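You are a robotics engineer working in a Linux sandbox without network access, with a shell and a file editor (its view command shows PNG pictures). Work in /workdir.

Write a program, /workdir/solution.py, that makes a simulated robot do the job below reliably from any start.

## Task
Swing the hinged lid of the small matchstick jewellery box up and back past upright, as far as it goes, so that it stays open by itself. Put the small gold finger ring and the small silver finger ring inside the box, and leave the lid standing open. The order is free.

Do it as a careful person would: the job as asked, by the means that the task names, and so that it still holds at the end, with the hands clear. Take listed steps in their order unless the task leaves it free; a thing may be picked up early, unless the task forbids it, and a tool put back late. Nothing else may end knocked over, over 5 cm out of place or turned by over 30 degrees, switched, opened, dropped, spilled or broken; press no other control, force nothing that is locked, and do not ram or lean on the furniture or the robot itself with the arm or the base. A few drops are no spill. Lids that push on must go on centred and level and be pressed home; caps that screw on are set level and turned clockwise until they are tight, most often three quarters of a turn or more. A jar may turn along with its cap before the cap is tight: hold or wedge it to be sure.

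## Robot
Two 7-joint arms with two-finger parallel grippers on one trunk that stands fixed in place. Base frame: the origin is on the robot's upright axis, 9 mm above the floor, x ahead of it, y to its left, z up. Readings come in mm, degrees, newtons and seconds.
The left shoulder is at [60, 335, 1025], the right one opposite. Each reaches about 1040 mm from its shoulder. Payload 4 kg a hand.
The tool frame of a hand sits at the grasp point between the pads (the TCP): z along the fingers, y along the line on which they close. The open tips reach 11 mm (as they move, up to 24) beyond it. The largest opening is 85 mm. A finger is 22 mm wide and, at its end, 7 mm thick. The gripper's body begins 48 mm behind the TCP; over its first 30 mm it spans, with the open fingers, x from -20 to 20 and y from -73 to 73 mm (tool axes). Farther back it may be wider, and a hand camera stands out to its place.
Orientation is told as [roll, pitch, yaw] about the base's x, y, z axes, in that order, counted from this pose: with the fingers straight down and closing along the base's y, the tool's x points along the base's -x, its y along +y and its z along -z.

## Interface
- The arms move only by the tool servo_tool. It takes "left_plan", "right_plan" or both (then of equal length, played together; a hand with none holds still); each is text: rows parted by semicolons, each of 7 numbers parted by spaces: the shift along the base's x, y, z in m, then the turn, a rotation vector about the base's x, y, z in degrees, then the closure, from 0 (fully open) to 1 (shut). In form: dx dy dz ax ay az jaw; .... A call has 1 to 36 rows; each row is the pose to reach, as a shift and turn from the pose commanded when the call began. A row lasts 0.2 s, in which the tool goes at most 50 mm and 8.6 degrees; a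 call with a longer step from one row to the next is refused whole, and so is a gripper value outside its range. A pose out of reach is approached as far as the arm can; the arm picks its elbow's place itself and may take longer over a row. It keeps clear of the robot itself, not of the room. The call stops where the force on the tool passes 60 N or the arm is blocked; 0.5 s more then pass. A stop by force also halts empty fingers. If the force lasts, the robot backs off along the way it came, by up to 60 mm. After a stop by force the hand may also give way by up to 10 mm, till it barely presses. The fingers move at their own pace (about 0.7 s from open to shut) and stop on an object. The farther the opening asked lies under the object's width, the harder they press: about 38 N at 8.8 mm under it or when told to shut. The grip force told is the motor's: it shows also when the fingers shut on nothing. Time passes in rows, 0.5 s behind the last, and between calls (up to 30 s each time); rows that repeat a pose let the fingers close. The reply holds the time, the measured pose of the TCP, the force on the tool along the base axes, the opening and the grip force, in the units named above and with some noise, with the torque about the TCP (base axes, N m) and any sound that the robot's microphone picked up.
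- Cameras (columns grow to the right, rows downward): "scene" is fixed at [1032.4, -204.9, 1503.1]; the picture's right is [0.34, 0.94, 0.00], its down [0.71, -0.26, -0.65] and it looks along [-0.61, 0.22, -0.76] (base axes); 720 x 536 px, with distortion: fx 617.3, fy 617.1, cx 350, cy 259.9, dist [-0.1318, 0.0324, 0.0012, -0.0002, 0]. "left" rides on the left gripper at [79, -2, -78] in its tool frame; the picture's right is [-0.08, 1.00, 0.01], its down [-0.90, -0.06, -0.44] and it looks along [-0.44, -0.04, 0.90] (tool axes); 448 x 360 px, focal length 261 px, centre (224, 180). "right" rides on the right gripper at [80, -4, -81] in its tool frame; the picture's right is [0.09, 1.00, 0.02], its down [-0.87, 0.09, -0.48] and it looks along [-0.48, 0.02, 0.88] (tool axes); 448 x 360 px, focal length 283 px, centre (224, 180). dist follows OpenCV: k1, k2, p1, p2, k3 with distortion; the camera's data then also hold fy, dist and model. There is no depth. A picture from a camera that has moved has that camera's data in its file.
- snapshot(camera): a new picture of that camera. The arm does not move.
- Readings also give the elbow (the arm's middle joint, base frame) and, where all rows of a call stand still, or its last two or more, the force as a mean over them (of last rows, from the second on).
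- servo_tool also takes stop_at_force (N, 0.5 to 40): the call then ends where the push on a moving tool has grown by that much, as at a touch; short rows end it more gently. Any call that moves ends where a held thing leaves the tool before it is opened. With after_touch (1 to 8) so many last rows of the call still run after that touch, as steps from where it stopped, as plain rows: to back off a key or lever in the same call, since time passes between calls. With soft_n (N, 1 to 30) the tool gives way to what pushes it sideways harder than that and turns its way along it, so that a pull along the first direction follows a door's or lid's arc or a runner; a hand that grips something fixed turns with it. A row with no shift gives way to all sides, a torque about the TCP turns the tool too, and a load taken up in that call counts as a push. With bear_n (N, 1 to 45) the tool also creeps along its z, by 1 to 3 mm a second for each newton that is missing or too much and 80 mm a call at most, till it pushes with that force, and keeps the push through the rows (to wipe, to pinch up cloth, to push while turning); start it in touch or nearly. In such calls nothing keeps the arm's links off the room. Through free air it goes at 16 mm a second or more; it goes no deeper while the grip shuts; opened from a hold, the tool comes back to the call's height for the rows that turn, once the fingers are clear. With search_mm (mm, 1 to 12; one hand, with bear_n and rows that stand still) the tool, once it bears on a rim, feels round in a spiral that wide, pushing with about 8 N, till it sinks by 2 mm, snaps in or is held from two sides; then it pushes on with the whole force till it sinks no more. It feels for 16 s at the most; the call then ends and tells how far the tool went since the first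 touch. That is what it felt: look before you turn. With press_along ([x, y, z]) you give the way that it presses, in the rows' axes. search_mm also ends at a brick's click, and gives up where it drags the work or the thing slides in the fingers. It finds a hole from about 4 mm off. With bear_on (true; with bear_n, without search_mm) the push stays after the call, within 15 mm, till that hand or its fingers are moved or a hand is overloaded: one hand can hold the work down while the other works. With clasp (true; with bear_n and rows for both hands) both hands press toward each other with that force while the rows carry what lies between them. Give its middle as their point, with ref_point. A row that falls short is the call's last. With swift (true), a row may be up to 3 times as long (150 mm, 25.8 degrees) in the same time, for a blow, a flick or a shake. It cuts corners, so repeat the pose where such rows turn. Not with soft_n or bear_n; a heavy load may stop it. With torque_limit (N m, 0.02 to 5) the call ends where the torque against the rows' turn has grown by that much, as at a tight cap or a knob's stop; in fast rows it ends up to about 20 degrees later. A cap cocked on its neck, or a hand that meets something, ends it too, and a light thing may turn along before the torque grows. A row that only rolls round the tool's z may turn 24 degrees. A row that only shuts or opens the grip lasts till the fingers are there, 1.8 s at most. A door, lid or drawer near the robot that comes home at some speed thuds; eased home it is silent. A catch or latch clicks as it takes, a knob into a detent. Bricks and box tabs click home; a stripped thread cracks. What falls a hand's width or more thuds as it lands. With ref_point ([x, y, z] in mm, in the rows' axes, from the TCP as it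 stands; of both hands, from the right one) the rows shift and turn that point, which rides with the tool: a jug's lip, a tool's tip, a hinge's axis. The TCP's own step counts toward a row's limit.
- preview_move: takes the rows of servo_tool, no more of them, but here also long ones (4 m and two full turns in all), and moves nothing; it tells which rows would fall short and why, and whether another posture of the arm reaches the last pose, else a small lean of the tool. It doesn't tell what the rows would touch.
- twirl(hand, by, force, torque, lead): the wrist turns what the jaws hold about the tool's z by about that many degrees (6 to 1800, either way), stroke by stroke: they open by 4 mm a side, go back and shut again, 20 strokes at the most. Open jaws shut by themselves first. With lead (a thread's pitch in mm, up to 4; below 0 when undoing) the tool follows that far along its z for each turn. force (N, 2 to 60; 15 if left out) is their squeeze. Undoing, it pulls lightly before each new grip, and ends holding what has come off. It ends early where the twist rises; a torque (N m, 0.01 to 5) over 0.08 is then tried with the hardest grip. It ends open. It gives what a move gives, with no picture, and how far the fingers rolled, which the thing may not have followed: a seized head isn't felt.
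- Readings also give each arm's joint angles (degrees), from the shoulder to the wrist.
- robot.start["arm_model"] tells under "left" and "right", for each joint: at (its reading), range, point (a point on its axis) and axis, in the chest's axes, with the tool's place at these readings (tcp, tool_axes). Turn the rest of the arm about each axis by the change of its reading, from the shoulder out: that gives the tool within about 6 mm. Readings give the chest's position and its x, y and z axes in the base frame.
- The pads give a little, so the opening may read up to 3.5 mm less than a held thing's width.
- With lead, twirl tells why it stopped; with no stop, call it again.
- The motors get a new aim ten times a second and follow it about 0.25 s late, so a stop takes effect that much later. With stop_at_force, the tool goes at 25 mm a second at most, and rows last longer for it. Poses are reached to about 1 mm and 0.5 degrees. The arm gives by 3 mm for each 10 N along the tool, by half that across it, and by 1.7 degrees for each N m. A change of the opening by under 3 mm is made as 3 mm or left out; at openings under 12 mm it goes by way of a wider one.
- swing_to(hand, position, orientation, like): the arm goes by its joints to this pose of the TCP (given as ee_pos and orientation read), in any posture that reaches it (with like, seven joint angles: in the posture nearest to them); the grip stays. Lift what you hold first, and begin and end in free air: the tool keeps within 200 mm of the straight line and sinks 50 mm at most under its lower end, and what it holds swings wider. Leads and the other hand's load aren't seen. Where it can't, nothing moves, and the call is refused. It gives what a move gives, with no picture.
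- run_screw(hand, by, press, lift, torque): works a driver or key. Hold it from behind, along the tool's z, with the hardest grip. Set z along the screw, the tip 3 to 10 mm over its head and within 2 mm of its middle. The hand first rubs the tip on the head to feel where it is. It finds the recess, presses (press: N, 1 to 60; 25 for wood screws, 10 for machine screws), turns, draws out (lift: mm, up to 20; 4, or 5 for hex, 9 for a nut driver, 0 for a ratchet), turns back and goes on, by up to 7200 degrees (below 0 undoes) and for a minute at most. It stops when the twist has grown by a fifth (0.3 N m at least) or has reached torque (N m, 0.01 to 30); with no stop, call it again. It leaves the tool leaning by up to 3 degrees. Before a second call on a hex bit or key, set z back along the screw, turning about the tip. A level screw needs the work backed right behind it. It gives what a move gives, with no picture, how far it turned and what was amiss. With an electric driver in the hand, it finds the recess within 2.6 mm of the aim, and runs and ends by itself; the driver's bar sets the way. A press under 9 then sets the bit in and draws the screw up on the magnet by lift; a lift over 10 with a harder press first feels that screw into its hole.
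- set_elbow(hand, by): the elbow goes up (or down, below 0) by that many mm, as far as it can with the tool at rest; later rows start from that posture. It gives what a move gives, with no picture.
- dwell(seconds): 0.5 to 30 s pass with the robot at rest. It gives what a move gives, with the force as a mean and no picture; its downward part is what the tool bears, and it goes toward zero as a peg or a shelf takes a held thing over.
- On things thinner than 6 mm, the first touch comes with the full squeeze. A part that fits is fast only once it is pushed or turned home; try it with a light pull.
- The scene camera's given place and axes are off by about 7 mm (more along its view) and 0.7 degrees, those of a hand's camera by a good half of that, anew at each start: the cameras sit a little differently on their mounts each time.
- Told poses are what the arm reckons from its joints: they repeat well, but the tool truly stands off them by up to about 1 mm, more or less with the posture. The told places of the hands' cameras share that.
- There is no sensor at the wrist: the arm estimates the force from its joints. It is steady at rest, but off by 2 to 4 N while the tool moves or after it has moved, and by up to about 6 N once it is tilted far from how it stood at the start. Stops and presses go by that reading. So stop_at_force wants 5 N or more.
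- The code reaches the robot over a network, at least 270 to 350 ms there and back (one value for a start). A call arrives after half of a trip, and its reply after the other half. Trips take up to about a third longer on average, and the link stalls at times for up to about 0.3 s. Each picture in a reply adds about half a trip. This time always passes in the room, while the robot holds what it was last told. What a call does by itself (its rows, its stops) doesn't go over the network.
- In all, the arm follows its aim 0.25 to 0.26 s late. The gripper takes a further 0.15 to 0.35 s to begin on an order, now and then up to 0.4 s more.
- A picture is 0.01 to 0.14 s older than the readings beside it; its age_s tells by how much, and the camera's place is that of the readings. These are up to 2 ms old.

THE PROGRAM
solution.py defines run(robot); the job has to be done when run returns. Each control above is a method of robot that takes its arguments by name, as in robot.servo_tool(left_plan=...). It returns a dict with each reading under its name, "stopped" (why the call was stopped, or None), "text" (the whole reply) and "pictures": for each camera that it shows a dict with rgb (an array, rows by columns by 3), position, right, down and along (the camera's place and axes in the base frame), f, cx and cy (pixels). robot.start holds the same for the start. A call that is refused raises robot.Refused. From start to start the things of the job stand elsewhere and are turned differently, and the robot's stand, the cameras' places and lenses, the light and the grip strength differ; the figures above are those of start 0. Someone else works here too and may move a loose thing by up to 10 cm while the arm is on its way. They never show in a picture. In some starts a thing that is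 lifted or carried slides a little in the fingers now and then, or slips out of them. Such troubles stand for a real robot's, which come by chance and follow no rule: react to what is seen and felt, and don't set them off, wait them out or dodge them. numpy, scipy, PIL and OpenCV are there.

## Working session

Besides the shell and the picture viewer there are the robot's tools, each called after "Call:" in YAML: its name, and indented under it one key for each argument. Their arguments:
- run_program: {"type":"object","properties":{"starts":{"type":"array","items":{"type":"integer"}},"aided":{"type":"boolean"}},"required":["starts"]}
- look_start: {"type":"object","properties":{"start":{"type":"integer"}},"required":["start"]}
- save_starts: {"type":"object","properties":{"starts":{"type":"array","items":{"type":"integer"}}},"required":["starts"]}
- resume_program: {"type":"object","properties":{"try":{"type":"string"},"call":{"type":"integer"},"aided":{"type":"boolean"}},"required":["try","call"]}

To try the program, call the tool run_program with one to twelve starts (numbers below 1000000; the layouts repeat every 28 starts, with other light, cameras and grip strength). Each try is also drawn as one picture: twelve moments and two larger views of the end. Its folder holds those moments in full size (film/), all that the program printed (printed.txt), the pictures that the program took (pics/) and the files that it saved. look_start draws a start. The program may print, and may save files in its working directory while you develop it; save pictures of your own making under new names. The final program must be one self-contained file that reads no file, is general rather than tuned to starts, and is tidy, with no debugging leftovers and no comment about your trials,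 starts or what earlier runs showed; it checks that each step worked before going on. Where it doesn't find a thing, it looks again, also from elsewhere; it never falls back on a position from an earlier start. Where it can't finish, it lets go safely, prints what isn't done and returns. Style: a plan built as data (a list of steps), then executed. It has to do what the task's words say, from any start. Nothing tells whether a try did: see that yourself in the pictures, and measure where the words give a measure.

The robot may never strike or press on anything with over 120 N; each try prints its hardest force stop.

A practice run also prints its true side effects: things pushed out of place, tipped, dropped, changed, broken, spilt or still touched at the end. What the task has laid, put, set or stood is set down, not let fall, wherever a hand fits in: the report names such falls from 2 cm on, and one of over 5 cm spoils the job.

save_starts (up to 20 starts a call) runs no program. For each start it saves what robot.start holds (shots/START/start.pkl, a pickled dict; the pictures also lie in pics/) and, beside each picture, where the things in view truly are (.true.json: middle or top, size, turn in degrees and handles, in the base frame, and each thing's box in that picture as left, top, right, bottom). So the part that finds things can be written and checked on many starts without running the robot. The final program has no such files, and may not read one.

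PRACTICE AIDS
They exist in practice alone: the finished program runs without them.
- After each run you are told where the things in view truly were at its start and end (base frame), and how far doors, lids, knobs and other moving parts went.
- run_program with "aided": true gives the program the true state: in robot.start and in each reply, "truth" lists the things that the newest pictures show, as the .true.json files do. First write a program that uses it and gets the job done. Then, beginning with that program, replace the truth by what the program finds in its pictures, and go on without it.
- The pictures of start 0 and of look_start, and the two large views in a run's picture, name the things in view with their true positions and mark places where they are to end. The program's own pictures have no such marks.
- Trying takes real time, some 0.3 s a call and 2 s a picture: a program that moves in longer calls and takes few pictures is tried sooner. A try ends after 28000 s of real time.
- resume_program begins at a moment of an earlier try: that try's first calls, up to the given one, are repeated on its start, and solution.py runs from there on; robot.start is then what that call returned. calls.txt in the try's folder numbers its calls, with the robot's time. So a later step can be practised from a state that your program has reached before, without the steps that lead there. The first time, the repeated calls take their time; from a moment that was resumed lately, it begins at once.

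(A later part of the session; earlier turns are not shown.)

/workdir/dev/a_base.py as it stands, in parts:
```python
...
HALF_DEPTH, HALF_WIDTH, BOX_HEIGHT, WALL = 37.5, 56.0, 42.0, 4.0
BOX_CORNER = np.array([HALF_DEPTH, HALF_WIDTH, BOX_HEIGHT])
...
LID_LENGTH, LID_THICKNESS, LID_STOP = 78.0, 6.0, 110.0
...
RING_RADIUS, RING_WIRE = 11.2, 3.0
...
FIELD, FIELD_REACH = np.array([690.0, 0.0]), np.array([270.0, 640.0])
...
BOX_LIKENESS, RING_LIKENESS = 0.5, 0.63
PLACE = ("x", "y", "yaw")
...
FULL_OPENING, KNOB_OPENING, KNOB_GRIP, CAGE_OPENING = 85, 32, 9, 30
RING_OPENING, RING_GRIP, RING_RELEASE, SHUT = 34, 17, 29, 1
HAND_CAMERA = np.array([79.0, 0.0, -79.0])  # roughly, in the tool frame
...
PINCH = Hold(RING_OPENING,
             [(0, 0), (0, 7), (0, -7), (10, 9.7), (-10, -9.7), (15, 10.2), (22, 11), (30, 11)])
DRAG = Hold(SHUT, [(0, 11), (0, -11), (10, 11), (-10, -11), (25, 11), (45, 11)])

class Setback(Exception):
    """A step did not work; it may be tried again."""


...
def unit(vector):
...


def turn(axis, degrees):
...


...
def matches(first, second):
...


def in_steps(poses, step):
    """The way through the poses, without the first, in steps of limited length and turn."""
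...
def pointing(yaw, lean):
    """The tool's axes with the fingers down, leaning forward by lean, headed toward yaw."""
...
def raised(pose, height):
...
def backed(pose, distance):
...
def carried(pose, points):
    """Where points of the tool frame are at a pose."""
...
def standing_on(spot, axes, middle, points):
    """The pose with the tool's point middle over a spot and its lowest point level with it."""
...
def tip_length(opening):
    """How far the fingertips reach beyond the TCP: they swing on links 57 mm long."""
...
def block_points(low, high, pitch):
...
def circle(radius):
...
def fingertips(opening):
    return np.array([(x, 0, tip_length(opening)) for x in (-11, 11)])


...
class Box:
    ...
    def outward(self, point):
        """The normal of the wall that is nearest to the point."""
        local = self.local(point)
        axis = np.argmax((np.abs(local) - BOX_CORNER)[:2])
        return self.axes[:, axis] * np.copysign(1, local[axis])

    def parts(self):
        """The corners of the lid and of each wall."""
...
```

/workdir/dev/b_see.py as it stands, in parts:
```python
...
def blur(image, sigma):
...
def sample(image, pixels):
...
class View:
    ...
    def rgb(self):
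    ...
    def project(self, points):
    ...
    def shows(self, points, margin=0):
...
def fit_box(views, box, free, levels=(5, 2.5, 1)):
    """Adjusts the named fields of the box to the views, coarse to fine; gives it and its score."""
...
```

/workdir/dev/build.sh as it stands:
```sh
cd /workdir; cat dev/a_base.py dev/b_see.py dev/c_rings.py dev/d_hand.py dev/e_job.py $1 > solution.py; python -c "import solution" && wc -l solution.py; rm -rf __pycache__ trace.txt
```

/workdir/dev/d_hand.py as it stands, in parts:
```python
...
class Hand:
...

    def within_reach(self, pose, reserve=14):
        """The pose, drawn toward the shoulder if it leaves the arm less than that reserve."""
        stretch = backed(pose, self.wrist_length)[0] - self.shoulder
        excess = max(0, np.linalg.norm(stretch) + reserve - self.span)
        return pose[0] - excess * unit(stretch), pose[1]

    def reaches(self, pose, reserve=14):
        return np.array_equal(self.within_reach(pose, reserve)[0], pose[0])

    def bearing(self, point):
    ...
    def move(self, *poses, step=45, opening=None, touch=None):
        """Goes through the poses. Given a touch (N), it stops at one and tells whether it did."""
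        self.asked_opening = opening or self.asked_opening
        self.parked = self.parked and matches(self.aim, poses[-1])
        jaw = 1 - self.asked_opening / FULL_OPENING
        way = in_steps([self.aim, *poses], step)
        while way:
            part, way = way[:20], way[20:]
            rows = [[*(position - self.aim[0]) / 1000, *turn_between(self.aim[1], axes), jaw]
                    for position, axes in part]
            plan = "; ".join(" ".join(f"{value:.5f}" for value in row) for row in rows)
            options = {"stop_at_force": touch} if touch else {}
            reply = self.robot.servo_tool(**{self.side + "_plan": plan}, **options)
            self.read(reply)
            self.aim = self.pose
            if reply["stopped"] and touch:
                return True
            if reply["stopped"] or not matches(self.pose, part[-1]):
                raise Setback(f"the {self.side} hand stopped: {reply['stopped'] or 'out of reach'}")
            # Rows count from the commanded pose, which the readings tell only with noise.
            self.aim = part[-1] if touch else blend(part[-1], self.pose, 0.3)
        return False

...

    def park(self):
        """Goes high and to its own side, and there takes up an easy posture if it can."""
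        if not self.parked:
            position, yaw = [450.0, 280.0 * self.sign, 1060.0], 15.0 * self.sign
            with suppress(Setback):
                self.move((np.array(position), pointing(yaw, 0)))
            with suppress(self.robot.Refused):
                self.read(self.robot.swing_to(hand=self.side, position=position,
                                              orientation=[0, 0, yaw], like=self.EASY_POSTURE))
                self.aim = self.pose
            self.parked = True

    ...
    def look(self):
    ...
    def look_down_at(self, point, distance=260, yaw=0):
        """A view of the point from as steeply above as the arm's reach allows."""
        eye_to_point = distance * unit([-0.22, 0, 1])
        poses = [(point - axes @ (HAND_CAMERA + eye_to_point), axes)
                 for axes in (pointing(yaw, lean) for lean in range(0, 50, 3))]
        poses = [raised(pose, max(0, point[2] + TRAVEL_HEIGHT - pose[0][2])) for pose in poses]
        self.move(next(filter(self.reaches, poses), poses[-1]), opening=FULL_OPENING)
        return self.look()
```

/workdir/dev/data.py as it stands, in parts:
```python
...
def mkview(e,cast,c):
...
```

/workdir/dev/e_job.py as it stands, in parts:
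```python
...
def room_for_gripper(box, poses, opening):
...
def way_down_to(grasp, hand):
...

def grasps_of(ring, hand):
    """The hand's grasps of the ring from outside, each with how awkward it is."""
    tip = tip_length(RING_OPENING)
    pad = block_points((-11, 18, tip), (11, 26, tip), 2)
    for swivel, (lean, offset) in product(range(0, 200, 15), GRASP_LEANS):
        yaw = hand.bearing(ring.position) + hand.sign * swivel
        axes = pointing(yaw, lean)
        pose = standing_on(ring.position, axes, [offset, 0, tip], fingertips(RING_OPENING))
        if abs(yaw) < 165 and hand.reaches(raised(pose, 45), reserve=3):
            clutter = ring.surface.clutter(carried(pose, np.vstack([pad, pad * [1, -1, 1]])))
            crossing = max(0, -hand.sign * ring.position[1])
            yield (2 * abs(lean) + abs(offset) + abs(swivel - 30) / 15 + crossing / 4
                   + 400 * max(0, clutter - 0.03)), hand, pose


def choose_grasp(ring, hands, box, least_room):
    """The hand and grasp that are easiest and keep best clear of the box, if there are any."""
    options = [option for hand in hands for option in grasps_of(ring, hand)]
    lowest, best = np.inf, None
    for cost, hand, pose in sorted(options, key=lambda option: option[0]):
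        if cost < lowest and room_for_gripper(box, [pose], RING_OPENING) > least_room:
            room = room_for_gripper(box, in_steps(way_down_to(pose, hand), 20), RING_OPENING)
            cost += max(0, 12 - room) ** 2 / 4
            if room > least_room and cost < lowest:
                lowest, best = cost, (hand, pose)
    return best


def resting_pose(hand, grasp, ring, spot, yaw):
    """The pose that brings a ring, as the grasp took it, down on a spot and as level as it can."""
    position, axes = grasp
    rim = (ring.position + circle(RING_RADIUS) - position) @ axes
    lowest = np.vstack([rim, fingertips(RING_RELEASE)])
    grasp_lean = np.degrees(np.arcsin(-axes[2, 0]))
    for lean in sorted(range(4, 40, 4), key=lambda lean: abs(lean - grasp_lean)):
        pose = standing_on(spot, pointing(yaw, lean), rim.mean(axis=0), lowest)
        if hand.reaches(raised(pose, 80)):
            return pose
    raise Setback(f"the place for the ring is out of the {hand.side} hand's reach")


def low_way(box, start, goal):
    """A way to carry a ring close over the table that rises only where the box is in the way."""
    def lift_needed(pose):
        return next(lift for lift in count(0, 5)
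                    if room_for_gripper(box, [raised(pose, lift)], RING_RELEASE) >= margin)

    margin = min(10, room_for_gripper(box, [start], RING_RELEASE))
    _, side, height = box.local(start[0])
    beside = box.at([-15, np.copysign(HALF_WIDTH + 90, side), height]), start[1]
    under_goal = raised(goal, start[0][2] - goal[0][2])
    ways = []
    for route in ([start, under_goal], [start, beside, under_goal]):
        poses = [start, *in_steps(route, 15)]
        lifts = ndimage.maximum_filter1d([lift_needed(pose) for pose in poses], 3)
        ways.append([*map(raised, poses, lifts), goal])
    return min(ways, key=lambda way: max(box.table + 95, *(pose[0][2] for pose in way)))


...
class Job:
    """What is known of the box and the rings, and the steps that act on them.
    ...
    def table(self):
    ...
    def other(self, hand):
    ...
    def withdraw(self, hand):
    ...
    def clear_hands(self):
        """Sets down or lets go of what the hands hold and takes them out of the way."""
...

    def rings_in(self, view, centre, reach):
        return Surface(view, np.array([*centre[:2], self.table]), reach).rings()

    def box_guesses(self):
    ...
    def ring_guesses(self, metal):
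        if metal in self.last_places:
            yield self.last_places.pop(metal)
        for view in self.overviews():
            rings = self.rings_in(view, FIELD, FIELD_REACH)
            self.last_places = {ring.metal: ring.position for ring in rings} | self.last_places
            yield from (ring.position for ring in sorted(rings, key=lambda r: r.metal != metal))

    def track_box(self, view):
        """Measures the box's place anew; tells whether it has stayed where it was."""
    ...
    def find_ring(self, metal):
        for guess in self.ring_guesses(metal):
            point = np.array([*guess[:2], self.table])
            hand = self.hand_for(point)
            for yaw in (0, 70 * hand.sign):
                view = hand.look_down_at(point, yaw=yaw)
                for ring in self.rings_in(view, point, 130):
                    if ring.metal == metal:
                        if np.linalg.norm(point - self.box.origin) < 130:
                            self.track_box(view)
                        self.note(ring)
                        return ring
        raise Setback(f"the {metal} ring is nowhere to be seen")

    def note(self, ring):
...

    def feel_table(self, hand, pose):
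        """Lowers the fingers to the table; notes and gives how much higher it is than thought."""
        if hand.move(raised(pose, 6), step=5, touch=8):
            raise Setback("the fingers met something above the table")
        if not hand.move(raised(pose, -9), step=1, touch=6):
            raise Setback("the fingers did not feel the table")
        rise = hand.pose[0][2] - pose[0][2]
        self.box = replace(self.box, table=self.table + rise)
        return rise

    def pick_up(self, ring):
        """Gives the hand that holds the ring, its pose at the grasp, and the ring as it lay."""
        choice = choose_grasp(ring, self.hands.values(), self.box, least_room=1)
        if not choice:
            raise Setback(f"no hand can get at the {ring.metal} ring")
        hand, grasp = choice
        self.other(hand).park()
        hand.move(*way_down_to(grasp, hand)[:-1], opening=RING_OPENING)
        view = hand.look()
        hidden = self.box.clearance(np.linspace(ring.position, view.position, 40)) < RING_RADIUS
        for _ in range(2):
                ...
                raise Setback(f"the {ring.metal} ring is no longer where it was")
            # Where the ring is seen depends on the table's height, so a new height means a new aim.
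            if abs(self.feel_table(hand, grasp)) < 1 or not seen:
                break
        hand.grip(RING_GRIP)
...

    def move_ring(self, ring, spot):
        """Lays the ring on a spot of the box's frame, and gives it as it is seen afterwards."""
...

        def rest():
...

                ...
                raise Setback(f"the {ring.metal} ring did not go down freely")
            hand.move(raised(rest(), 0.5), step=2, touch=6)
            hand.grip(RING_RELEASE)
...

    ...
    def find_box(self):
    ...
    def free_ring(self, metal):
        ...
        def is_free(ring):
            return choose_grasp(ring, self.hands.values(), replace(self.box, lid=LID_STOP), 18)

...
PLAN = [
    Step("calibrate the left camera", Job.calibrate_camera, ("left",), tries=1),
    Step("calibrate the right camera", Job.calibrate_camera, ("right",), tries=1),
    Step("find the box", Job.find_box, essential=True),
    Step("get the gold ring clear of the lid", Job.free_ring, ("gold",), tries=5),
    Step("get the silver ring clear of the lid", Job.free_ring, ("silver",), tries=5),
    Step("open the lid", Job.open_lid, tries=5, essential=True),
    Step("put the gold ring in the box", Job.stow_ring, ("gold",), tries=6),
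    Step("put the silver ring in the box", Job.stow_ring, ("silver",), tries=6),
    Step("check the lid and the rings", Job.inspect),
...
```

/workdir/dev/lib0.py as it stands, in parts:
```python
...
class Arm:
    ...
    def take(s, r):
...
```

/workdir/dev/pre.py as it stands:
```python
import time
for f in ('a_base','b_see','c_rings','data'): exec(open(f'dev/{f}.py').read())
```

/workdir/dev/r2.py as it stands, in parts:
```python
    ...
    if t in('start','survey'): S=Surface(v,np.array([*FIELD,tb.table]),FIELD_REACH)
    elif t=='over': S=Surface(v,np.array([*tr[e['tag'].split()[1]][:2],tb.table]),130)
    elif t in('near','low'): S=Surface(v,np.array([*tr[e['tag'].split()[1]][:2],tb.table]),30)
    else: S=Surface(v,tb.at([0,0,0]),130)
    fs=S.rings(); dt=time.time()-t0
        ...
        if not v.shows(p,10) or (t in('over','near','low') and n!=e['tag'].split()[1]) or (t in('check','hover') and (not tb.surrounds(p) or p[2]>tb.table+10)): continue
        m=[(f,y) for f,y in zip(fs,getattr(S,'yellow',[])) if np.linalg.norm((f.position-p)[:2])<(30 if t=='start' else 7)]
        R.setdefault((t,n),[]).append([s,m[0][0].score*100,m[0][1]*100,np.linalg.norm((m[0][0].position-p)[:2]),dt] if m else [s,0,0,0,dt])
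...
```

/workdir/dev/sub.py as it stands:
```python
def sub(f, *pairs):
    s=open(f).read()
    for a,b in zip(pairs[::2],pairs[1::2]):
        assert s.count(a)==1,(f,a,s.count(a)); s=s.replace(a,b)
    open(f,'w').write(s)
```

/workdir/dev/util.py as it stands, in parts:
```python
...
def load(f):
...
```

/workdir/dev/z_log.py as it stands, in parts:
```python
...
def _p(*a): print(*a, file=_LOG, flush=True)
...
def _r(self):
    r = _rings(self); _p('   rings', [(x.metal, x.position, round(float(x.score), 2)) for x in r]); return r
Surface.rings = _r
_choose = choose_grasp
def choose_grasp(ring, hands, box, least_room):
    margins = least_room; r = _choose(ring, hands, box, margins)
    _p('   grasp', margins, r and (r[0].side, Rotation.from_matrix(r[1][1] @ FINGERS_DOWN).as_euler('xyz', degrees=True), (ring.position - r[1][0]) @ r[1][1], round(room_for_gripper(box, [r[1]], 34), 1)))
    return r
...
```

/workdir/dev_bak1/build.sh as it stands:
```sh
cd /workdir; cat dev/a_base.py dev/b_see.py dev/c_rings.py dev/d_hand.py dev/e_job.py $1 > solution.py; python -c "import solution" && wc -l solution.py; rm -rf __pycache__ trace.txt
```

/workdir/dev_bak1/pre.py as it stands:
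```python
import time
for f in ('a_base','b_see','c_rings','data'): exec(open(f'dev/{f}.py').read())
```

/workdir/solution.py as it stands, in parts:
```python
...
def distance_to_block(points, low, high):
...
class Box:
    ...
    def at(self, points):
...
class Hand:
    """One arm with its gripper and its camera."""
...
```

```bash
cd /workdir && cat > dev/c_rings.py <<'EOF'


# ---------------------------------------------------------------- seeing the rings

class Surface:
    """A view laid flat on the level surface that lies within reach (along x, y) of a centre."""

    def __init__(self, view, centre, reach, covers=()):
        self.pitch = 0.5 if np.max(reach) < 100 else 1.0
        half = np.broadcast_to(reach, 2) + 2 * RING_RADIUS
        self.corner = centre - [*half, 0]
        y, x = np.mgrid[:2 * half[1]:self.pitch, :2 * half[0]:self.pitch]
        points = self.corner + np.dstack([x, y, np.full_like(x, RING_WIRE / 2)])
        pixels = view.project(points).astype(np.float32)
        self.rgb = cv2.remap(view.rgb, pixels, None, cv2.INTER_LINEAR, None, cv2.BORDER_REPLICATE)
        uncovered = cv2.remap(view.uncovered(covers), pixels, None, cv2.INTER_NEAREST) > 0
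        self.visible = uncovered & np.all(np.abs(points - centre)[..., :2] <= reach, axis=2)
        ground = cv2.medianBlur(np.uint8(np.minimum(self.rgb, 255)), int(3.5 / self.pitch) * 2 + 1)
        contrast = np.abs(np.log((self.rgb + 25) / (ground + np.float32(25)))).max(axis=2)
        self.detail = blur(np.where(uncovered, contrast, 0.02), 0.8 / self.pitch)

    def read(self, image, points):
        return sample(image, (points - self.corner)[..., :2] / self.pitch)

    def clutter(self, points):
        """Near 0 where the surface under the points is seen to be bare."""
        return self.read(np.where(self.visible, self.detail, 0.1), points).mean(axis=-1)

    def ring_likeness(self):
        """Per place: how well the detail around it has the shape and size of a finger ring."""
        radii = np.hypot(*np.mgrid[-18:18.1:self.pitch, -18:18.1:self.pitch])
        disc = (radii < 18) / np.sum(radii < 18)
        pattern = np.exp(-((radii - RING_RADIUS + RING_WIRE / 2) / 2.4) ** 2)
        pattern -= np.sum(pattern * disc)
        pattern /= np.sqrt(np.sum(pattern ** 2 * disc))
        root = np.sqrt(self.detail)
        variance = cv2.filter2D(self.detail, -1, disc) - cv2.filter2D(root, -1, disc) ** 2
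        return cv2.filter2D(root, -1, pattern * disc) / np.sqrt(np.abs(variance) + 5e-4)

    def yellowness(self, middle):
        """How much yellower than its ground the wire of a ring around the middle is."""
        def green_and_blue(radius):
            return [self.read(self.rgb[..., colour], middle + circle(radius)) for colour in (1, 2)]

        wire = np.mean(green_and_blue(RING_RADIUS - RING_WIRE / 2), axis=1)
        added = wire - np.median(green_and_blue(RING_RADIUS + 5), axis=1)
        return (added[0] - added[1] - 0.08 * max(added.sum(), 0)) / (wire.sum() + 1)

    def rings(self):
        """The rings on the surface, the clearest first."""
        likeness = self.ring_likeness()
        peaks = likeness == ndimage.maximum_filter(likeness, int(12 / self.pitch))
        y, x = np.nonzero(peaks & self.visible & (likeness > RING_LIKENESS))
        middles = self.corner + self.pitch * (np.outer(x, X) + np.outer(y, Y))
        return [Ring("gold" if self.yellowness(middle) > 0.035 else "silver", middle, self)
                for middle in middles[np.argsort(-likeness[y, x])]]


@dataclass(frozen=True)
class Ring:
    metal: str
    position: np.ndarray
    surface: Surface
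EOF
cat >> dev/data.py <<'EOF'
Ring.score=property(lambda r: float(r.surface.read(r.surface.ring_likeness(), r.position[None])[0]))
Ring.yellow=property(lambda r: r.surface.yellowness(r.position))
EOF
sed -i "s/m=\[(f,y) for f,y in zip(fs,getattr(S,'yellow',\[\])) if/m=[(f,f.yellow) for f in fs if/; s/tb.table\]),130)/tb.table]),130,tb.parts())/; s/tb.table\]),30)/tb.table]),30,tb.parts())/; s/tb.at(\[0,0,0\]),130)/tb.at([0,0,0]),130,tb.parts())/" dev/r2.py
export OMP_NUM_THREADS=1; time python dev/r2.py
```

```text
('check', 'gold') dt 0.03 score [80.2 84.1 87.2 87.6] yellow [12.8 15.1 24.1 26.4] err 3.9
('check', 'silver') dt 0.03 score [77.8 79.4 79.8 80.5] yellow [-9.  -8.8 -4.3 -3.7] err 3.3
('hover', 'gold') dt 0.03 score [61.2 69.2 72.1 73.3] yellow [11.2 11.6 22.4 24.2] err 6.4
('near', 'gold') dt 0.02 score [86.9 87.8 89.2 90.3] yellow [11.2 12.4 21.5 21.8] err 2.2
('near', 'silver') dt 0.02 score [79.6 81.8 82.6 85. ] yellow [-1.4 -0.9  1.8  2.3] err 1.9
('over', 'gold') dt 0.03 score [75.4 84.3 85.  85.6] yellow [ 6.9  8.4 15.3 19.5] err 2.1
('over', 'silver') dt 0.03 score [80.4 82.5 83.3 84.9] yellow [-1.3 -1.   2.3  2.4] err 2.7
('start', 'gold') dt 0.26 score [77.8 83.3 83.5 84.4] yellow [ 5.9  8.9 14.1 14.5] err 24.2
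('start', 'silver') dt 0.26 score [73.2 73.8 76.8 78.9] yellow [-0.4 -0.3  1.5  1.8] err 27.5
('survey', 'gold') dt 0.24 score [ 0.  76.1 82.6 84.3] yellow [ 0.   4.1 13.7 15.1] err 3.7
('survey', 'silver') dt 0.24 score [68.  75.7 78.9 81.5] yellow [-2.  -1.   1.8  2. ] err 5.2
(0.53, 11, 'survey', 'right', array([ 553.6, -333.4,  760. ]))
(0.52, 10, 'survey', 'left', array([906.6, 115.6, 756. ]))
(0.51, 12, 'start', 'scene', array([815.6, 481.6, 753. ]))
(0.5, 1, 'survey', 'left', array([880.6, 237.6, 770. ]))
(0.5, 4, 'survey', 'left', array([831.6, 566.6, 755. ]))
(0.5, 8, 'start', 'scene', array([945.6, 160.6, 770. ]))
real	0m20.776s
user	0m19.378s
sys	0m1.122s
```

```bash
cd /workdir && cat > dev/r5.py <<'EOF'
exec(open('dev/pre.py').read())
import json
from PIL import Image
d='runs/014_start32'
sh=[s for s in pickle.load(open(d+'/shots.pkl','rb')) if s['cam']=='right']
RING_LIKENESS=0.45
box=Box(692.8,-45.5,751.0,-3.2,110)
for f in sorted(glob.glob(d+'/pics/*_right.png')):
    if int(f.split('/')[-1][:3])<135: continue
    j=json.load(open(f[:-3]+'json')); j['rgb']=np.array(Image.open(f).convert('RGB'))
    if 'position' not in j: print(j.keys())
    s=min(sh,key=lambda s: np.linalg.norm(carried(s['pose'],HAND_CAMERA)-j['position']))
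    v=mkview(dict(pose=s['pose'],opening=s['opening'],pic=j),s['cast'],s['correction'])
    b,_=fit_box([v],box,PLACE)
    print(f[-13:-4],[[(r.metal,r.position[:2],round(r.score,2),round(r.yellow,3)) for r in Surface(v,box.origin,130,c).rings() if r.position[1]<-50] for c in ((),b.parts())])
EOF
export OMP_NUM_THREADS=1; python dev/r5.py
```

```text
135_right [[('silver', array([ 677.4, -114.9]), 0.56, np.float32(0.016))], [('silver', array([ 676.4, -113.9]), 0.57, np.float32(0.016))]]
137_right [[('silver', array([ 677.4, -112.9]), 0.6, np.float32(0.006))], [('silver', array([ 677.4, -112.9]), 0.87, np.float32(0.006))]]
139_right [[('silver', array([ 677.4, -114.9]), 0.56, np.float32(-0.0))], [('silver', array([ 677.4, -114.9]), 0.63, np.float32(-0.0))]]
144_right [[('silver', array([ 677.4, -112.9]), 0.67, np.float32(-0.011))], [('silver', array([ 677.4, -112.9]), 0.88, np.float32(-0.011))]]
151_right [[('silver', array([ 677.4, -113.9]), 0.53, np.float32(0.024))], [('silver', array([ 677.4, -113.9]), 0.54, np.float32(0.024))]]
153_right [[('silver', array([ 677.4, -112.9]), 0.68, np.float32(-0.008))], [('silver', array([ 677.4, -112.9]), 0.86, np.float32(-0.008))]]
160_right [[('silver', array([ 677.4, -114.9]), 0.57, np.float32(0.017))], [('silver', array([ 677.4, -113.9]), 0.58, np.float32(0.016))]]
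162_right [[('silver', array([ 677.4, -112.9]), 0.64, np.float32(-0.01))], [('silver', array([ 677.4, -112.9]), 0.87, np.float32(-0.01))]]
164_right [[('silver', array([ 677.4, -113.9]), 0.56, np.float32(-0.006))], [('silver', array([ 677.4, -114.9]), 0.68, np.float32(0.002))]]
169_right [[('silver', array([ 677.4, -112.9]), 0.62, np.float32(-0.02))], [('silver', array([ 677.4, -112.9]), 0.87, np.float32(-0.02))]]
171_right [[('silver', array([ 677.4, -113.9]), 0.57, np.float32(-0.003))], [('silver', array([ 677.4, -114.9]), 0.65, np.float32(-0.012))]]
173_right [[], []]
181_right [[('silver', array([ 677.4, -114.9]), 0.57, np.float32(0.018))], [('silver', array([ 677.4, -113.9]), 0.59, np.float32(0.012))]]
183_right [[('silver', array([ 677.4, -112.9]), 0.58, np.float32(-0.003))], [('silver', array([ 677.4, -112.9]), 0.86, np.float32(-0.003))]]
186_right [[('silver', array([ 677.4, -113.9]), 0.56, np.float32(0.009))], [('silver', array([ 677.4, -114.9]), 0.65, np.float32(0.008))]]
191_right [[('silver', array([ 677.4, -112.9]), 0.65, np.float32(-0.001))], [('silver', array([ 677.4, -112.9]), 0.86, np.float32(-0.001))]]
197_right [[('silver', array([ 676.4, -113.9]), 0.58, np.float32(0.003))], [('silver', array([ 676.4, -113.9]), 0.55, np.float32(0.003))]]
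200_right [[('silver', array([ 677.4, -114.9]), 0.56, np.float32(0.01))], [('silver', array([ 677.4, -113.9]), 0.57, np.float32(0.016))]]
206_right [[('silver', array([ 678.4, -113.9]), 0.56, np.float32(0.009))], [('silver', array([ 677.4, -113.9]), 0.59, np.float32(0.006))]]
208_right [[('silver', array([ 677.4, -113.9]), 0.56, np.float32(0.015))], [('silver', array([ 677.4, -113.9]), 0.59, np.float32(0.015))]]
215_right [[('silver', array([ 677.4, -113.9]), 0.59, np.float32(0.009))], [('silver', array([ 677.4, -113.9]), 0.58, np.float32(0.009))]]
```

```bash
cd /workdir && cat > /tmp/ed.py <<'EOF'
exec(open('dev/sub.py').read())
sub('dev/d_hand.py',
'''    def within_reach(self, pose, reserve=14):
        """The pose, drawn toward the shoulder if it leaves the arm less than that reserve."""
        stretch = backed(pose, self.wrist_length)[0] - self.shoulder
        excess = max(0, np.linalg.norm(stretch) + reserve - self.span)
        return pose[0] - excess * unit(stretch), pose[1]

    def reaches(self, pose, reserve=14):
        return np.array_equal(self.within_reach(pose, reserve)[0], pose[0])
''',
'''    def overreach(self, pose, reserve=14):
        """The shift by which the pose is too far from the shoulder to leave the arm a reserve."""
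        stretch = backed(pose, self.wrist_length)[0] - self.shoulder
        return max(0, np.linalg.norm(stretch) + reserve - self.span) * unit(stretch)

    def within_reach(self, pose):
        return pose[0] - self.overreach(pose), pose[1]

    def reaches(self, pose, reserve=14):
        return not self.overreach(pose, reserve).any()
''',
'''            if reply["stopped"] and touch:
                return True
            if reply["stopped"] or not matches(self.pose, part[-1]):
                raise''',
'''            if reply["stopped"] or not matches(self.pose, part[-1]):
                if touch:
                    return True
                raise''',
'''        self.move(next(filter(self.reaches, poses), poses[-1]), opening=FULL_OPENING)
''',
'''        steepest = min(poses, key=lambda pose: np.linalg.norm(self.overreach(pose)))
        self.move(self.within_reach(steepest), opening=FULL_OPENING)
''')
s=open('dev/e_job.py').read()
a=s.index('def grasps_of('); b=s.index('def resting_pose(')
s=s[:a]+'''def grasps_of(ring, hand, hold):
    """The hand's poses for that hold of the ring, each with how awkward it is."""
    gap, tip = hold.opening / 2, tip_length(hold.opening)
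    pad = block_points((-11, gap + 1, tip), (11, gap + 9, tip), 2)
    for swivel, (lean, offset) in product(range(0, 200, 15), hold.stances):
        yaw = hand.bearing(ring.position) + hand.sign * swivel
        axes = pointing(yaw, lean)
        pose = standing_on(ring.position, axes, [offset, 0, tip], fingertips(hold.opening))
        if abs(yaw) < 160 and hand.reaches(raised(pose, 45), reserve=3):
            clutter = ring.surface.clutter(carried(pose, np.vstack([pad, pad * [1, -1, 1]])))
            crossing = max(0, -hand.sign * ring.position[1])
            yield (2 * abs(lean) + abs(offset) + abs(swivel - 30) / 15 + crossing / 4
                   + 400 * max(0, clutter - 0.03)), hand, pose


def choose_grasp(ring, hands, box, hold, least_room=1):
    """The hand and pose that are easiest and keep best clear of the box, if there are any."""
    options = [option for hand in hands for option in grasps_of(ring, hand, hold)]
    lowest, best = np.inf, None
    for cost, hand, pose in sorted(options, key=lambda option: option[0]):
        if cost < lowest and room_for_gripper(box, [pose], hold.opening) > least_room:
            room = room_for_gripper(box, in_steps(way_down_to(pose, hand), 20), hold.opening)
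            cost += max(0, 12 - room) ** 2 / 4
            if room > least_room and cost < lowest:
                lowest, best = cost, (hand, pose)
    return best


'''+s[b:]
open('dev/e_job.py','w').write(s)
sub('dev/e_job.py',
'''in_steps(route, 15)''','''in_steps(route, 20)''',
'''    def rings_in(self, view, centre, reach):
        return Surface(view, np.array([*centre[:2], self.table]), reach).rings()
''',
'''    def rings_in(self, view, centre, reach):
        return Surface(view, np.array([*centre[:2], self.table]), reach, self.box.parts()).rings()
''',
'''            rings = self.rings_in(view, FIELD, FIELD_REACH)
''',
'''            rings = Surface(view, np.array([*FIELD, self.table]), FIELD_REACH).rings()
''',
'''            for yaw in (0, 70 * hand.sign):
                view = hand.look_down_at(point, yaw=yaw)
                for ring in self.rings_in(view, point, 130):
                    if ring.metal == metal:
                        if np.linalg.norm(point - self.box.origin) < 130:
                            self.track_box(view)
                        self.note(ring)
''',
'''            for outward, yaw in ((0, 0), (50, 0), (0, 130 * hand.sign)):
                view = hand.look_down_at(point + outward * self.box.outward(point), yaw=yaw)
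                if view.shows(self.box.origin, margin=40):
                    self.track_box(view)
                for ring in self.rings_in(view, point, 130):
                    if ring.metal == metal:
                        self.note(ring)
''',
'''    def feel_table(self, hand, pose):
        """Lowers the fingers to the table; notes and gives how much higher it is than thought."""
        if hand.move(raised(pose, 6), step=5, touch=8):
            raise Setback("the fingers met something above the table")
        if not hand.move(raised(pose, -9), step=1, touch=6):
            raise Setback("the fingers did not feel the table")
        rise = hand.pose[0][2] - pose[0][2]
        self.box = replace(self.box, table=self.table + rise)
        return rise

    def pick_up(self, ring):
        """Gives the hand that holds the ring, its pose at the grasp, and the ring as it lay."""
        choice = choose_grasp(ring, self.hands.values(), self.box, least_room=1)
        if not choice:
            raise Setback(f"no hand can get at the {ring.metal} ring")
        hand, grasp = choice
        self.other(hand).park()
        hand.move(*way_down_to(grasp, hand)[:-1], opening=RING_OPENING)
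        view = hand.look()
''',
'''    def approach(self, ring, hold):
        """Brings a hand over the ring; gives it and the pose in which it will get hold of it."""
        choice = choose_grasp(ring, self.hands.values(), self.box, hold)
        if not choice:
            raise Setback(f"no hand can get at the {ring.metal} ring")
        hand, grasp = choice
        self.other(hand).park()
        hand.move(*way_down_to(grasp, hand)[:-1], opening=hold.opening)
        return hand, grasp

    def drag_clear(self, ring):
        """Draws the ring away from the box under shut fingertips; gives it as it is then seen."""
        hand, grasp = self.approach(ring, DRAG)
        hand.touch_down(grasp)
        position, axes = raised(hand.aim, -2.5)
        hand.move((position, axes), (position + 40 * self.box.outward(ring.position), axes), step=8)
        self.withdraw(hand)
        return self.find_ring(ring.metal)

    def pick_up(self, ring):
        """Gives the hand that holds the ring, its pose at the grasp, and the ring as it lay."""
        if not choose_grasp(ring, self.hands.values(), self.box, PINCH):
            ring = self.drag_clear(ring)
        hand, grasp = self.approach(ring, PINCH)
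        view = hand.look()
''',
'''            # Where the ring is seen depends on the table's height, so a new height means a new aim.
            if abs(self.feel_table(hand, grasp)) < 1 or not seen:
''',
'''            rise = hand.touch_down(grasp)
            self.box = replace(self.box, table=self.table + rise)
            # Where the ring is seen depends on the table's height, so a new height means a new aim.
            if abs(rise) < 1 or not seen:
''',
'''raised(rest(), 0.5)''','''raised(rest(), 2)''',
'''replace(self.box, lid=LID_STOP), 18)''','''replace(self.box, lid=LID_STOP), PINCH, 18)''',
'''("gold",), tries=6''','''("gold",), tries=8''',
'''("silver",), tries=6''','''("silver",), tries=8''')
sub('dev/d_hand.py',
'''    def park(self):''',
'''    def touch_down(self, pose):
        """Lowers the fingers till they touch; gives how much higher than the pose that was."""
        if self.move(raised(pose, 9), step=5, touch=8):
            raise Setback("the fingers met something above the table")
        if not self.move(raised(pose, -14), step=1.2, touch=6):
            raise Setback("the fingers did not feel the table")
        return self.pose[0][2] - pose[0][2]

    def park(self):''')
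sub('dev/z_log.py',
'''round(float(x.score), 2))''','''round(float(self.read(self.ring_likeness(), x.position[None])[0]), 2), round(float(self.yellowness(x.position)), 3))''',
'''def choose_grasp(ring, hands, box, least_room):
    margins = least_room; r = _choose(ring, hands, box, margins)
    _p('   grasp', margins,''','''def choose_grasp(ring, hands, box, hold, least_room=1):
    margins = least_room; r = _choose(ring, hands, box, hold, margins)
    _p('   grasp', hold.opening, margins,''',
'''[r[1]], 34)''','''[r[1]], hold.opening)''')
EOF
python /tmp/ed.py; sh dev/build.sh; cat dev/clr.py; ls shots | head -30
```

```text
1138 solution.py
exec(open('dev/a_base.py').read())
from scipy.spatial import cKDTree
box=Box(700,0,760,0,0)
for head,lean,th in ((40,48,40),(25,42,38),(15,42,38),(10,45,38),(20,40,36)):
  bx=replace(box,lid=th); R=bx.lid_axes@pointing(-head,lean); p=bx.on_lid(KNOB)-R@[5,0,18.5]
  A=p+gripper_points(26)@R.T
  reach=np.linalg.norm(p-309.5*R[:,2]-[60,335,1025])
  o=[]
  for zz in ([.45,.75,-.48],[.3,.83,-.48],[.35,.85,-.4],[.2,.9,-.4]):
    b2=replace(box,lid=th-7); z=unit(zz); x=unit(np.cross(b2.lid_axes[:,2],z)); R2=np.column_stack([x,np.cross(z,x),z])
    p2=b2.on_lid([-57,-34,0])-R2@[0,-15,tip_length(30)]
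    Bp=p2+gripper_points(30)@R2.T
    b3=replace(box,lid=105); x=unit(np.cross(b3.lid_axes[:,2],z)); R3=np.column_stack([x,np.cross(z,x),z])
    p3=b3.on_lid([-57,-34,0])-R3@[0,-15,tip_length(30)]
    G=gripper_points(30); op=replace(box,lid=110)
    o.append((round(cKDTree(A).query(Bp)[0].min()),round(bx.clearance(Bp)),round(op.clearance(p3+G[G[:,1]<-14]@R3.T)),round(op.clearance(p3+G[G[:,1]>14]@R3.T))))
  print(head,lean,th,round(reach),o)
0
1
10
11
12
13
2
3
4
5
6
7
8
9
```

```bash
cd /workdir && cat > dev/g1.py <<'EOF'
import pickle,time,json,glob
exec(open('solution.py').read())
class R: start=pickle.load(open('shots/0/start.pkl','rb'))
H=[Hand(R,s) for s in ('left','right')]
class S:
    def clutter(s,p): return 0
for s in range(14):
    t=json.load(open(f'shots/{s}/pics/000_scene.true.json'))
    t=t if isinstance(t,list) else t.get('things',t)
    print(s,[(k[:6],v.get('centre'),v.get('yaw')) for k,v in (t.items() if isinstance(t,dict) else [(x['name'],x) for x in t]) if k in('matchstick jewellery box','gold ring','silver ring')])
for box in (Box(730,0,760,10,110),Box(660,-60,760,-12,110)):
    print(box); t0=time.time()
    for x in (-70,-62,-55,-49,-35,-15,10,30,49,55,62,75,90,110):
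        row=''
        for y in (-95,-85,-78,-72,-67.5,-55,-40,-20,0,20,40,55,67.5,72,78,85,95):
            if distance_to_block(np.array([x,y,1.]),-BOX_CORNER,BOX_CORNER)<11: row+=' #'; continue
            r=Ring('gold',box.at([x,y,0]),S())
            row+=' p' if choose_grasp(r,H,box,PINCH) else ' d' if choose_grasp(r,H,box,DRAG) else ' .'
        print(f'{x:4}',row)
    print(time.time()-t0)
EOF
export OMP_NUM_THREADS=1; python dev/g1.py
```

```text
0 [('gold r', [573.0, 271.0, 752.0], 57.0), ('silver', [681.0, -198.0, 753.0], -70.0), ('matchs', [681.0, -89.0, 772.0], -96.0)]
1 [('gold r', [745.0, 330.0, 771.0], -105.0), ('silver', [575.0, -45.0, 771.0], 28.0), ('matchs', [676.0, 18.0, 790.0], -92.0)]
2 [('gold r', [619.0, 226.0, 755.0], 17.0), ('silver', [568.0, -368.0, 755.0], -141.0), ('matchs', [700.0, -90.0, 775.0], -97.0)]
3 [('gold r', [738.0, 289.0, 754.0], 82.0), ('silver', [671.0, -236.0, 754.0], -41.0), ('matchs', [697.0, 56.0, 773.0], -85.0)]
4 [('gold r', [546.0, 17.0, 756.0], -20.0), ('silver', [625.0, -426.0, 757.0], -75.0), ('matchs', [688.0, -46.0, 776.0], -91.0)]
5 [('gold r', [655.0, 257.0, 768.0], 171.0), ('silver', [772.0, -85.0, 768.0], -89.0)]
6 [('gold r', [735.0, 78.0, 765.0], -166.0), ('silver', [612.0, -150.0, 765.0], 157.0), ('matchs', [670.0, 14.0, 784.0], -89.0)]
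7 [('gold r', [578.0, 183.0, 765.0], -41.0), ('silver', [612.0, -296.0, 765.0], 48.0), ('matchs', [683.0, 64.0, 785.0], -84.0)]
8 [('gold r', [740.0, 278.0, 771.0], 50.0), ('silver', [653.0, -150.0, 771.0], -61.0), ('matchs', [695.0, 91.0, 790.0], -84.0)]
9 [('gold r', [564.0, 129.0, 756.0], 70.0), ('silver', [689.0, -427.0, 757.0], -79.0), ('matchs', [665.0, -54.0, 776.0], -92.0)]
10 [('gold r', [569.0, 278.0, 757.0], -74.0), ('silver', [762.0, -254.0, 758.0], 67.0), ('matchs', [701.0, 70.0, 777.0], -87.0)]
11 [('gold r', [587.0, 297.0, 761.0], 142.0), ('silver', [664.0, -166.0, 761.0], 131.0), ('matchs', [696.0, 64.0, 781.0], -86.0)]
12 [('gold r', [723.0, 421.0, 754.0], 41.0), ('silver', [717.0, -114.0, 754.0], 29.0), ('matchs', [700.0, 23.0, 773.0], -87.0)]
13 [('gold r', [580.0, 273.0, 759.0], -33.0), ('silver', [595.0, -155.0, 760.0], 162.0), ('matchs', [684.0, 65.0, 779.0], -84.0)]
Box(x=730, y=0, table=760, yaw=10, lid=110)
 -70  p p p p p p p p p p p p p p p p p
 -62  p p p p p p p p p p p p p p p p p
 -55  p p p p p p p p p p p p p p p p p
 -49  p p p p p p d d d . d p p p p p p
 -35  p p p p p # # # # # # # p p p p p
 -15  p p p p d # # # # # # # . d p p p
  10  d . . . . # # # # # # # . p p p p
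  30  . . . . . # # # # # # # . . d p p
  49  d . . . . . . . . . . . . . . . d
  55  . . . . . . . . . . . . . . . . d
  62  . . . . . . . . . . . . . . . . d
  75  . . . . . . . . . . . . . . . . .
  90  . . . . . . . . . . . . . . . . .
 110  . . . . . . . . . . . . . . . . .
6.6932477951049805
Box(x=660, y=-60, table=760, yaw=-12, lid=110)
 -70  p p p p p p p p p p p p p p p p p
 -62  p p p p p p p p p p p p p p p p p
 -55  p p p p p p p p d p p p p p p p p
 -49  p p p p p p d . . . d p p p p p p
 -35  p p p p p # # # # # # # p p p p p
 -15  p p p d . # # # # # # # . p p p p
  10  p p p p d # # # # # # # d p p p p
  30  p p . . . # # # # # # # . . . p p
  49  p . . . . . . . . . . . . . . d .
  55  p . . . . . . . . . . . . . . . .
  62  p . . . . . . . . . . . . . . . .
  75  p . . . . . . . . . . . . . . . .
  90  p d . . . . . . . . . . . . . . .
 110  p p p d . . . . . . . . . . . . p
11.69191837310791
```

```bash
cd /workdir && cat > /tmp/ed.py <<'EOF'
exec(open('dev/sub.py').read())
s=open('dev/a_base.py').read()
a=s.index('@dataclass(frozen=True)\nclass Hold'); b=s.index('class Setback')
s=s[:a]+'''@dataclass(frozen=True)
class Hold:
    """A way to get hold of a ring: the fingers' opening and the stances that they may take.

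    Each lean comes with how far off the pads' middle the ring is taken: the wire is so thin that
    leaning fingers catch it only with the corners that touch the table.
    """
    opening: float
    leans: list
    rolls: list


PINCH = Hold(RING_OPENING, rolls=[0], leans=[(0, 0), (0, 7), (0, -7), (10, 9.7), (-10, -9.7),
                                             (15, 10.2), (22, 11), (30, 11)])
DRAG = Hold(SHUT, rolls=[0, 20, -20, 35, -35],
            leans=[(0, 11), (0, -11), (15, 11), (-15, -11), (30, 11), (45, 11)])


'''+s[b:]
open('dev/a_base.py','w').write(s)
sub('dev/a_base.py',
'''    return np.array([(x, 0, tip_length(opening)) for x in (-11, 11)])''',
'''    return np.array([(x, side * (opening / 2 + 6), tip_length(opening))
                     for x, side in product((-11, 11), (-1, 1))])''')
sub('dev/e_job.py',
'''    for swivel, (lean, offset) in product(range(0, 200, 15), hold.stances):
        yaw = hand.bearing(ring.position) + hand.sign * swivel
        axes = pointing(yaw, lean)
        pose = standing_on(ring.position, axes, [offset, 0, tip], fingertips(hold.opening))
''',
'''    for swivel, (lean, offset), roll in product(range(0, 200, 15), hold.leans, hold.rolls):
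        yaw = hand.bearing(ring.position) + hand.sign * swivel
        pose = standing_on(ring.position, pointing(yaw, lean) @ turn(X, roll),
                           [offset, 5 * np.sign(roll), tip], fingertips(hold.opening))
''',
'''yield (2 * abs(lean) + abs(offset) + abs(swivel - 30) / 15 + crossing / 4''',
'''yield (2 * np.hypot(lean, roll) + abs(offset) + abs(swivel - 30) / 15 + crossing / 4''')
EOF
python /tmp/ed.py; sh dev/build.sh; sed -i 's/^for s in range(14):/for s in []:/; s/Box(730,0,760,10,110),Box(660,-60,760,-12,110)/Box(705,20,760,4,110),Box(670,-70,760,-7,110)/' dev/g1.py; export OMP_NUM_THREADS=1; python dev/g1.py
```

```text
1141 solution.py
Box(x=705, y=20, table=760, yaw=4, lid=110)
 -70  p p p p p p p p p p p p p p p p p
 -62  p p p p p p p p p p p p p p p p p
 -55  p p p p p p p p p p p p p p p p p
 -49  p p p p p p d d d p d p p p p p p
 -35  p p p p p # # # # # # # p p p p p
 -15  p p p d d # # # # # # # p p p p p
  10  p p p d d # # # # # # # d d p p p
  30  p d d d d # # # # # # # d d d p p
  49  d d d d d . . . . . . . d d d d p
  55  d d d d d . . . . . . . d d d d d
  62  d d d d d . . . . . . . d d d d d
  75  d d d d d . . . . . . . d d d d d
  90  d d d d d d . . . . d d d d d d d
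 110  d d d d d d . . . . d d d d d d d
17.317735195159912
Box(x=670, y=-70, table=760, yaw=-7, lid=110)
 -70  p p p p p p p p p p p p p p p p p
 -62  p p p p p p p p p p p p p p p p p
 -55  p p p p p p p p p p p p p p p p p
 -49  p p p p p p d p d d d p p p p p p
 -35  p p p p p # # # # # # # d p p p p
 -15  p p p p d # # # # # # # d p p p p
  10  p p p d p # # # # # # # d d p p p
  30  p p d d d # # # # # # # d d d p p
  49  p d d d d . . . . . . . . d d d d
  55  p d d d d . . . . . . . d d d d d
  62  p d d d d . . . . . . . d d d d d
  75  p d d d d . . . . . . . d d d d d
  90  p p d d d d d . . . . d d d d d d
 110  p p p d d d d . . . d d d d d d d
20.740407943725586
```

```bash
cd /workdir && cat > /tmp/ed.py <<'EOF'
exec(open('dev/sub.py').read())
sub('dev/a_base.py',
'''        """The normal of the wall that is nearest to the point."""
        local = self.local(point)
        axis = np.argmax((np.abs(local) - BOX_CORNER)[:2])
        return self.axes[:, axis] * np.copysign(1, local[axis])
''',
'''        """The way that leads from the point into the open: off the front or off the nearer side."""
        x, y, _ = self.local(point)
        return self.axes @ (-X if -x - HALF_DEPTH > abs(y) - HALF_WIDTH else np.copysign(Y, y))
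''')
EOF
python /tmp/ed.py; sh dev/build.sh dev/z_log.py
```

```text
1190 solution.py
```

Call:
resume_program:
  try: "014_start32"
  call: 108

```text
start 32: the program ran to its end; ended at 265 s after 36 calls; force stops 0; side effects: none; picture: runs/020_start32/film.png
truly, at the start (base frame, mm): jewellery box lid middle [686.0, -46.0, 796.0], turned to -0.0 degrees (shut 0.0, open 110.0); gold ring middle [546.0, 16.0, 752.0], turned -20.0 degrees; jewellery box top [688.0, -46.0, 755.0], turned -91.0 degrees; silver ring middle [625.0, -426.0, 752.0], turned -75.0 degrees; bangle middle [663.0, 255.0, 753.0], turned -91.0 degrees; matchstick jewellery box middle [688.0, -46.0, 772.0], turned -91.0 degrees
truly, at the end (base frame, mm): jewellery box lid middle [746.0, -48.0, 829.0], turned to 110.0 degrees (shut 0.0, open 110.0); gold ring middle [692.0, -27.0, 756.0], turned -20.0 degrees; jewellery box top [693.0, -45.0, 755.0], turned -93.0 degrees; silver ring middle [688.0, -62.0, 756.0], turned -76.0 degrees; bangle middle [663.0, 255.0, 753.0], turned -91.0 degrees; matchstick jewellery box middle [693.0, -45.0, 772.0], turned -93.0 degrees
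truly, parts that move: jewellery box lid turns from 0 (shut) to 110 (open) degrees: -0 at the start, -0 to 110 on the way, 110 at the end; tweezer leg turns from 0 (shut) to 4 (open) degrees: -0 at the start, -0 to -0 on the way, -0 at the end
Done: the lid stands open and both rings lie in the box.
```

```bash
cd /workdir && grep -v "calibrate\|park" runs/020_start32/trace.txt | cut -c1-200 | head -30
```

```text
   cal [-1.2  0.3 -3.5  0.  -0.   0. ] 0.96875
   cal [ 4.   5.3  6.9 -0.   0.  -0. ] 0.9947916666666666
21 snap scene overviews<box_guesses<find_box
22 242.8 servo r [706.2 -45.8 935.4] [ 0 -9  0] 85.2 [ 16  59 -34  36  34  82 144] [-1.1  0.2  1.4] look_down_at<find_box  
23 snap right look_down_at<find_box
   fit <genexpr> 1 (692.3 -45.5 752.3 yaw -3.3 lid 110.0) 0.74
26 snap scene overviews<ring_guesses<find_ring<stow_ring
   rings [('silver', array([703.6, -61.4, 752.3]), 0.87, -0.074), ('gold', array([706.6, -26.4, 752.3]), 0.85, 0.246)]
27 251.7 servo r [702.7 -26.8 927.8] [-1 -9  0] 85.2 [ 19  61 -34  34  35  83 142] [-0.9  0.9  1.4] look_down_at<find_ring<stow_ring  
28 snap right look_down_at<find_ring<stow_ring
   fit track_box 1 (692.3 -45.0 752.3 yaw -3.5 lid 110.0) 0.75
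   rings [('gold', array([693.2, -26.8, 752.3]), 0.94, 0.229), ('silver', array([690.2, -62.8, 752.3]), 0.91, -0.059)]
29 253.7 servo r [708.6 -61.6 928.9] [ 0 -6  0] 85.2 [ 15  61 -34  33  33  85 146] [-0.2 -0.9  1.8] look_down_at<find_ring<stow_ring  
30 snap right look_down_at<find_ring<stow_ring
   fit track_box 1 (692.3 -45.6 752.3 yaw -3.4 lid 110.0) 0.76
   rings [('gold', array([693.2, -26.8, 752.3]), 0.95, 0.21), ('silver', array([690.2, -62.8, 752.3]), 0.9, -0.052)]
31 255.8 servo r [696.8 -45.3 929. ] [ 0 -6  0] 85.2 [ 17  60 -34  35  33  85 144] [0.2 0.2 1.8] look_down_at<find_box<inspect  
32 snap right look_down_at<find_box<inspect
   fit <genexpr> 1 (692.0 -45.3 752.3 yaw -3.3 lid 110.0) 0.74
   rings [('gold', array([693.6, -26.7, 752.3]), 0.94, 0.228), ('silver', array([690.6, -62.7, 752.3]), 0.88, -0.063)]
33 258.2 servo r [696.9 -45.4 928.7] [ 0 -6  0] 85.2 [ 17  60 -34  35  33  85 144] [0.2 0.6 1.9] grip<clear_hands  
34 259.5 servo r [696.9 -45.4 928.8] [ 0 -6  0] 85.2 [ 17  60 -34  35  33  85 144] [0.2 0.4 1.9] grip<clear_hands  
```

```bash
cd /workdir && cat > dev/x5.py <<'EOF'

def _run(robot):
    job = Job(robot)
    for step in PLAN[:6]: step.action(job, *step.arguments)
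    def stage(target):
        out = job.box.outward(job.box.at([*target, 0]))
        spot = np.array([*target, 0.]) + 60 * (out @ job.box.axes)
        spot[0] = min(spot[0], 20)
        return spot
    targets = [(-15, 66), (-47, 0), (25, 66), (60, 66), (80, 55), (-10, -66), (30, -68)]
    ring = job.move_ring(job.find_ring('gold'), stage(targets[0]))
    for target, nxt in zip(targets, targets[1:] + targets[:1]):
        p = job.box.at([*target, 0])
        c = choose_grasp(replace(ring, position=p + 2 * job.box.outward(p)), job.hands.values(), job.box, DRAG)
        if c:
            h, G = c; job.other(h).park()
            G0 = (G[0] + ring.position - p - 2 * job.box.outward(p), G[1])
            h.move(*way_down_to(G0, h)[:-1], opening=SHUT); h.touch_down(G0)
            P = raised(h.aim, -2.5); h.move(P, (P[0] + p - ring.position, P[1]), step=8); job.withdraw(h)
            job.last_places['gold'] = p
        for k in range(4):
            try:
                ring = job.find_ring('gold'); print(target, 'at', job.box.local(ring.position), end=' ')
                ring = job.move_ring(ring, stage(nxt)); print('ok'); break
            except Setback as e: print(e); job.clear_hands(); job.find_box()
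    job.clear_hands()
_dc = Job.drag_clear
def _d(self, ring):
    r = _dc(self, ring); print('dragged to', self.box.local(r.position), end=' '); return r
Job.drag_clear = _d
EOF
sh dev/build.sh "dev/z_log.py dev/x5.py"
```

```text
1220 solution.py
```

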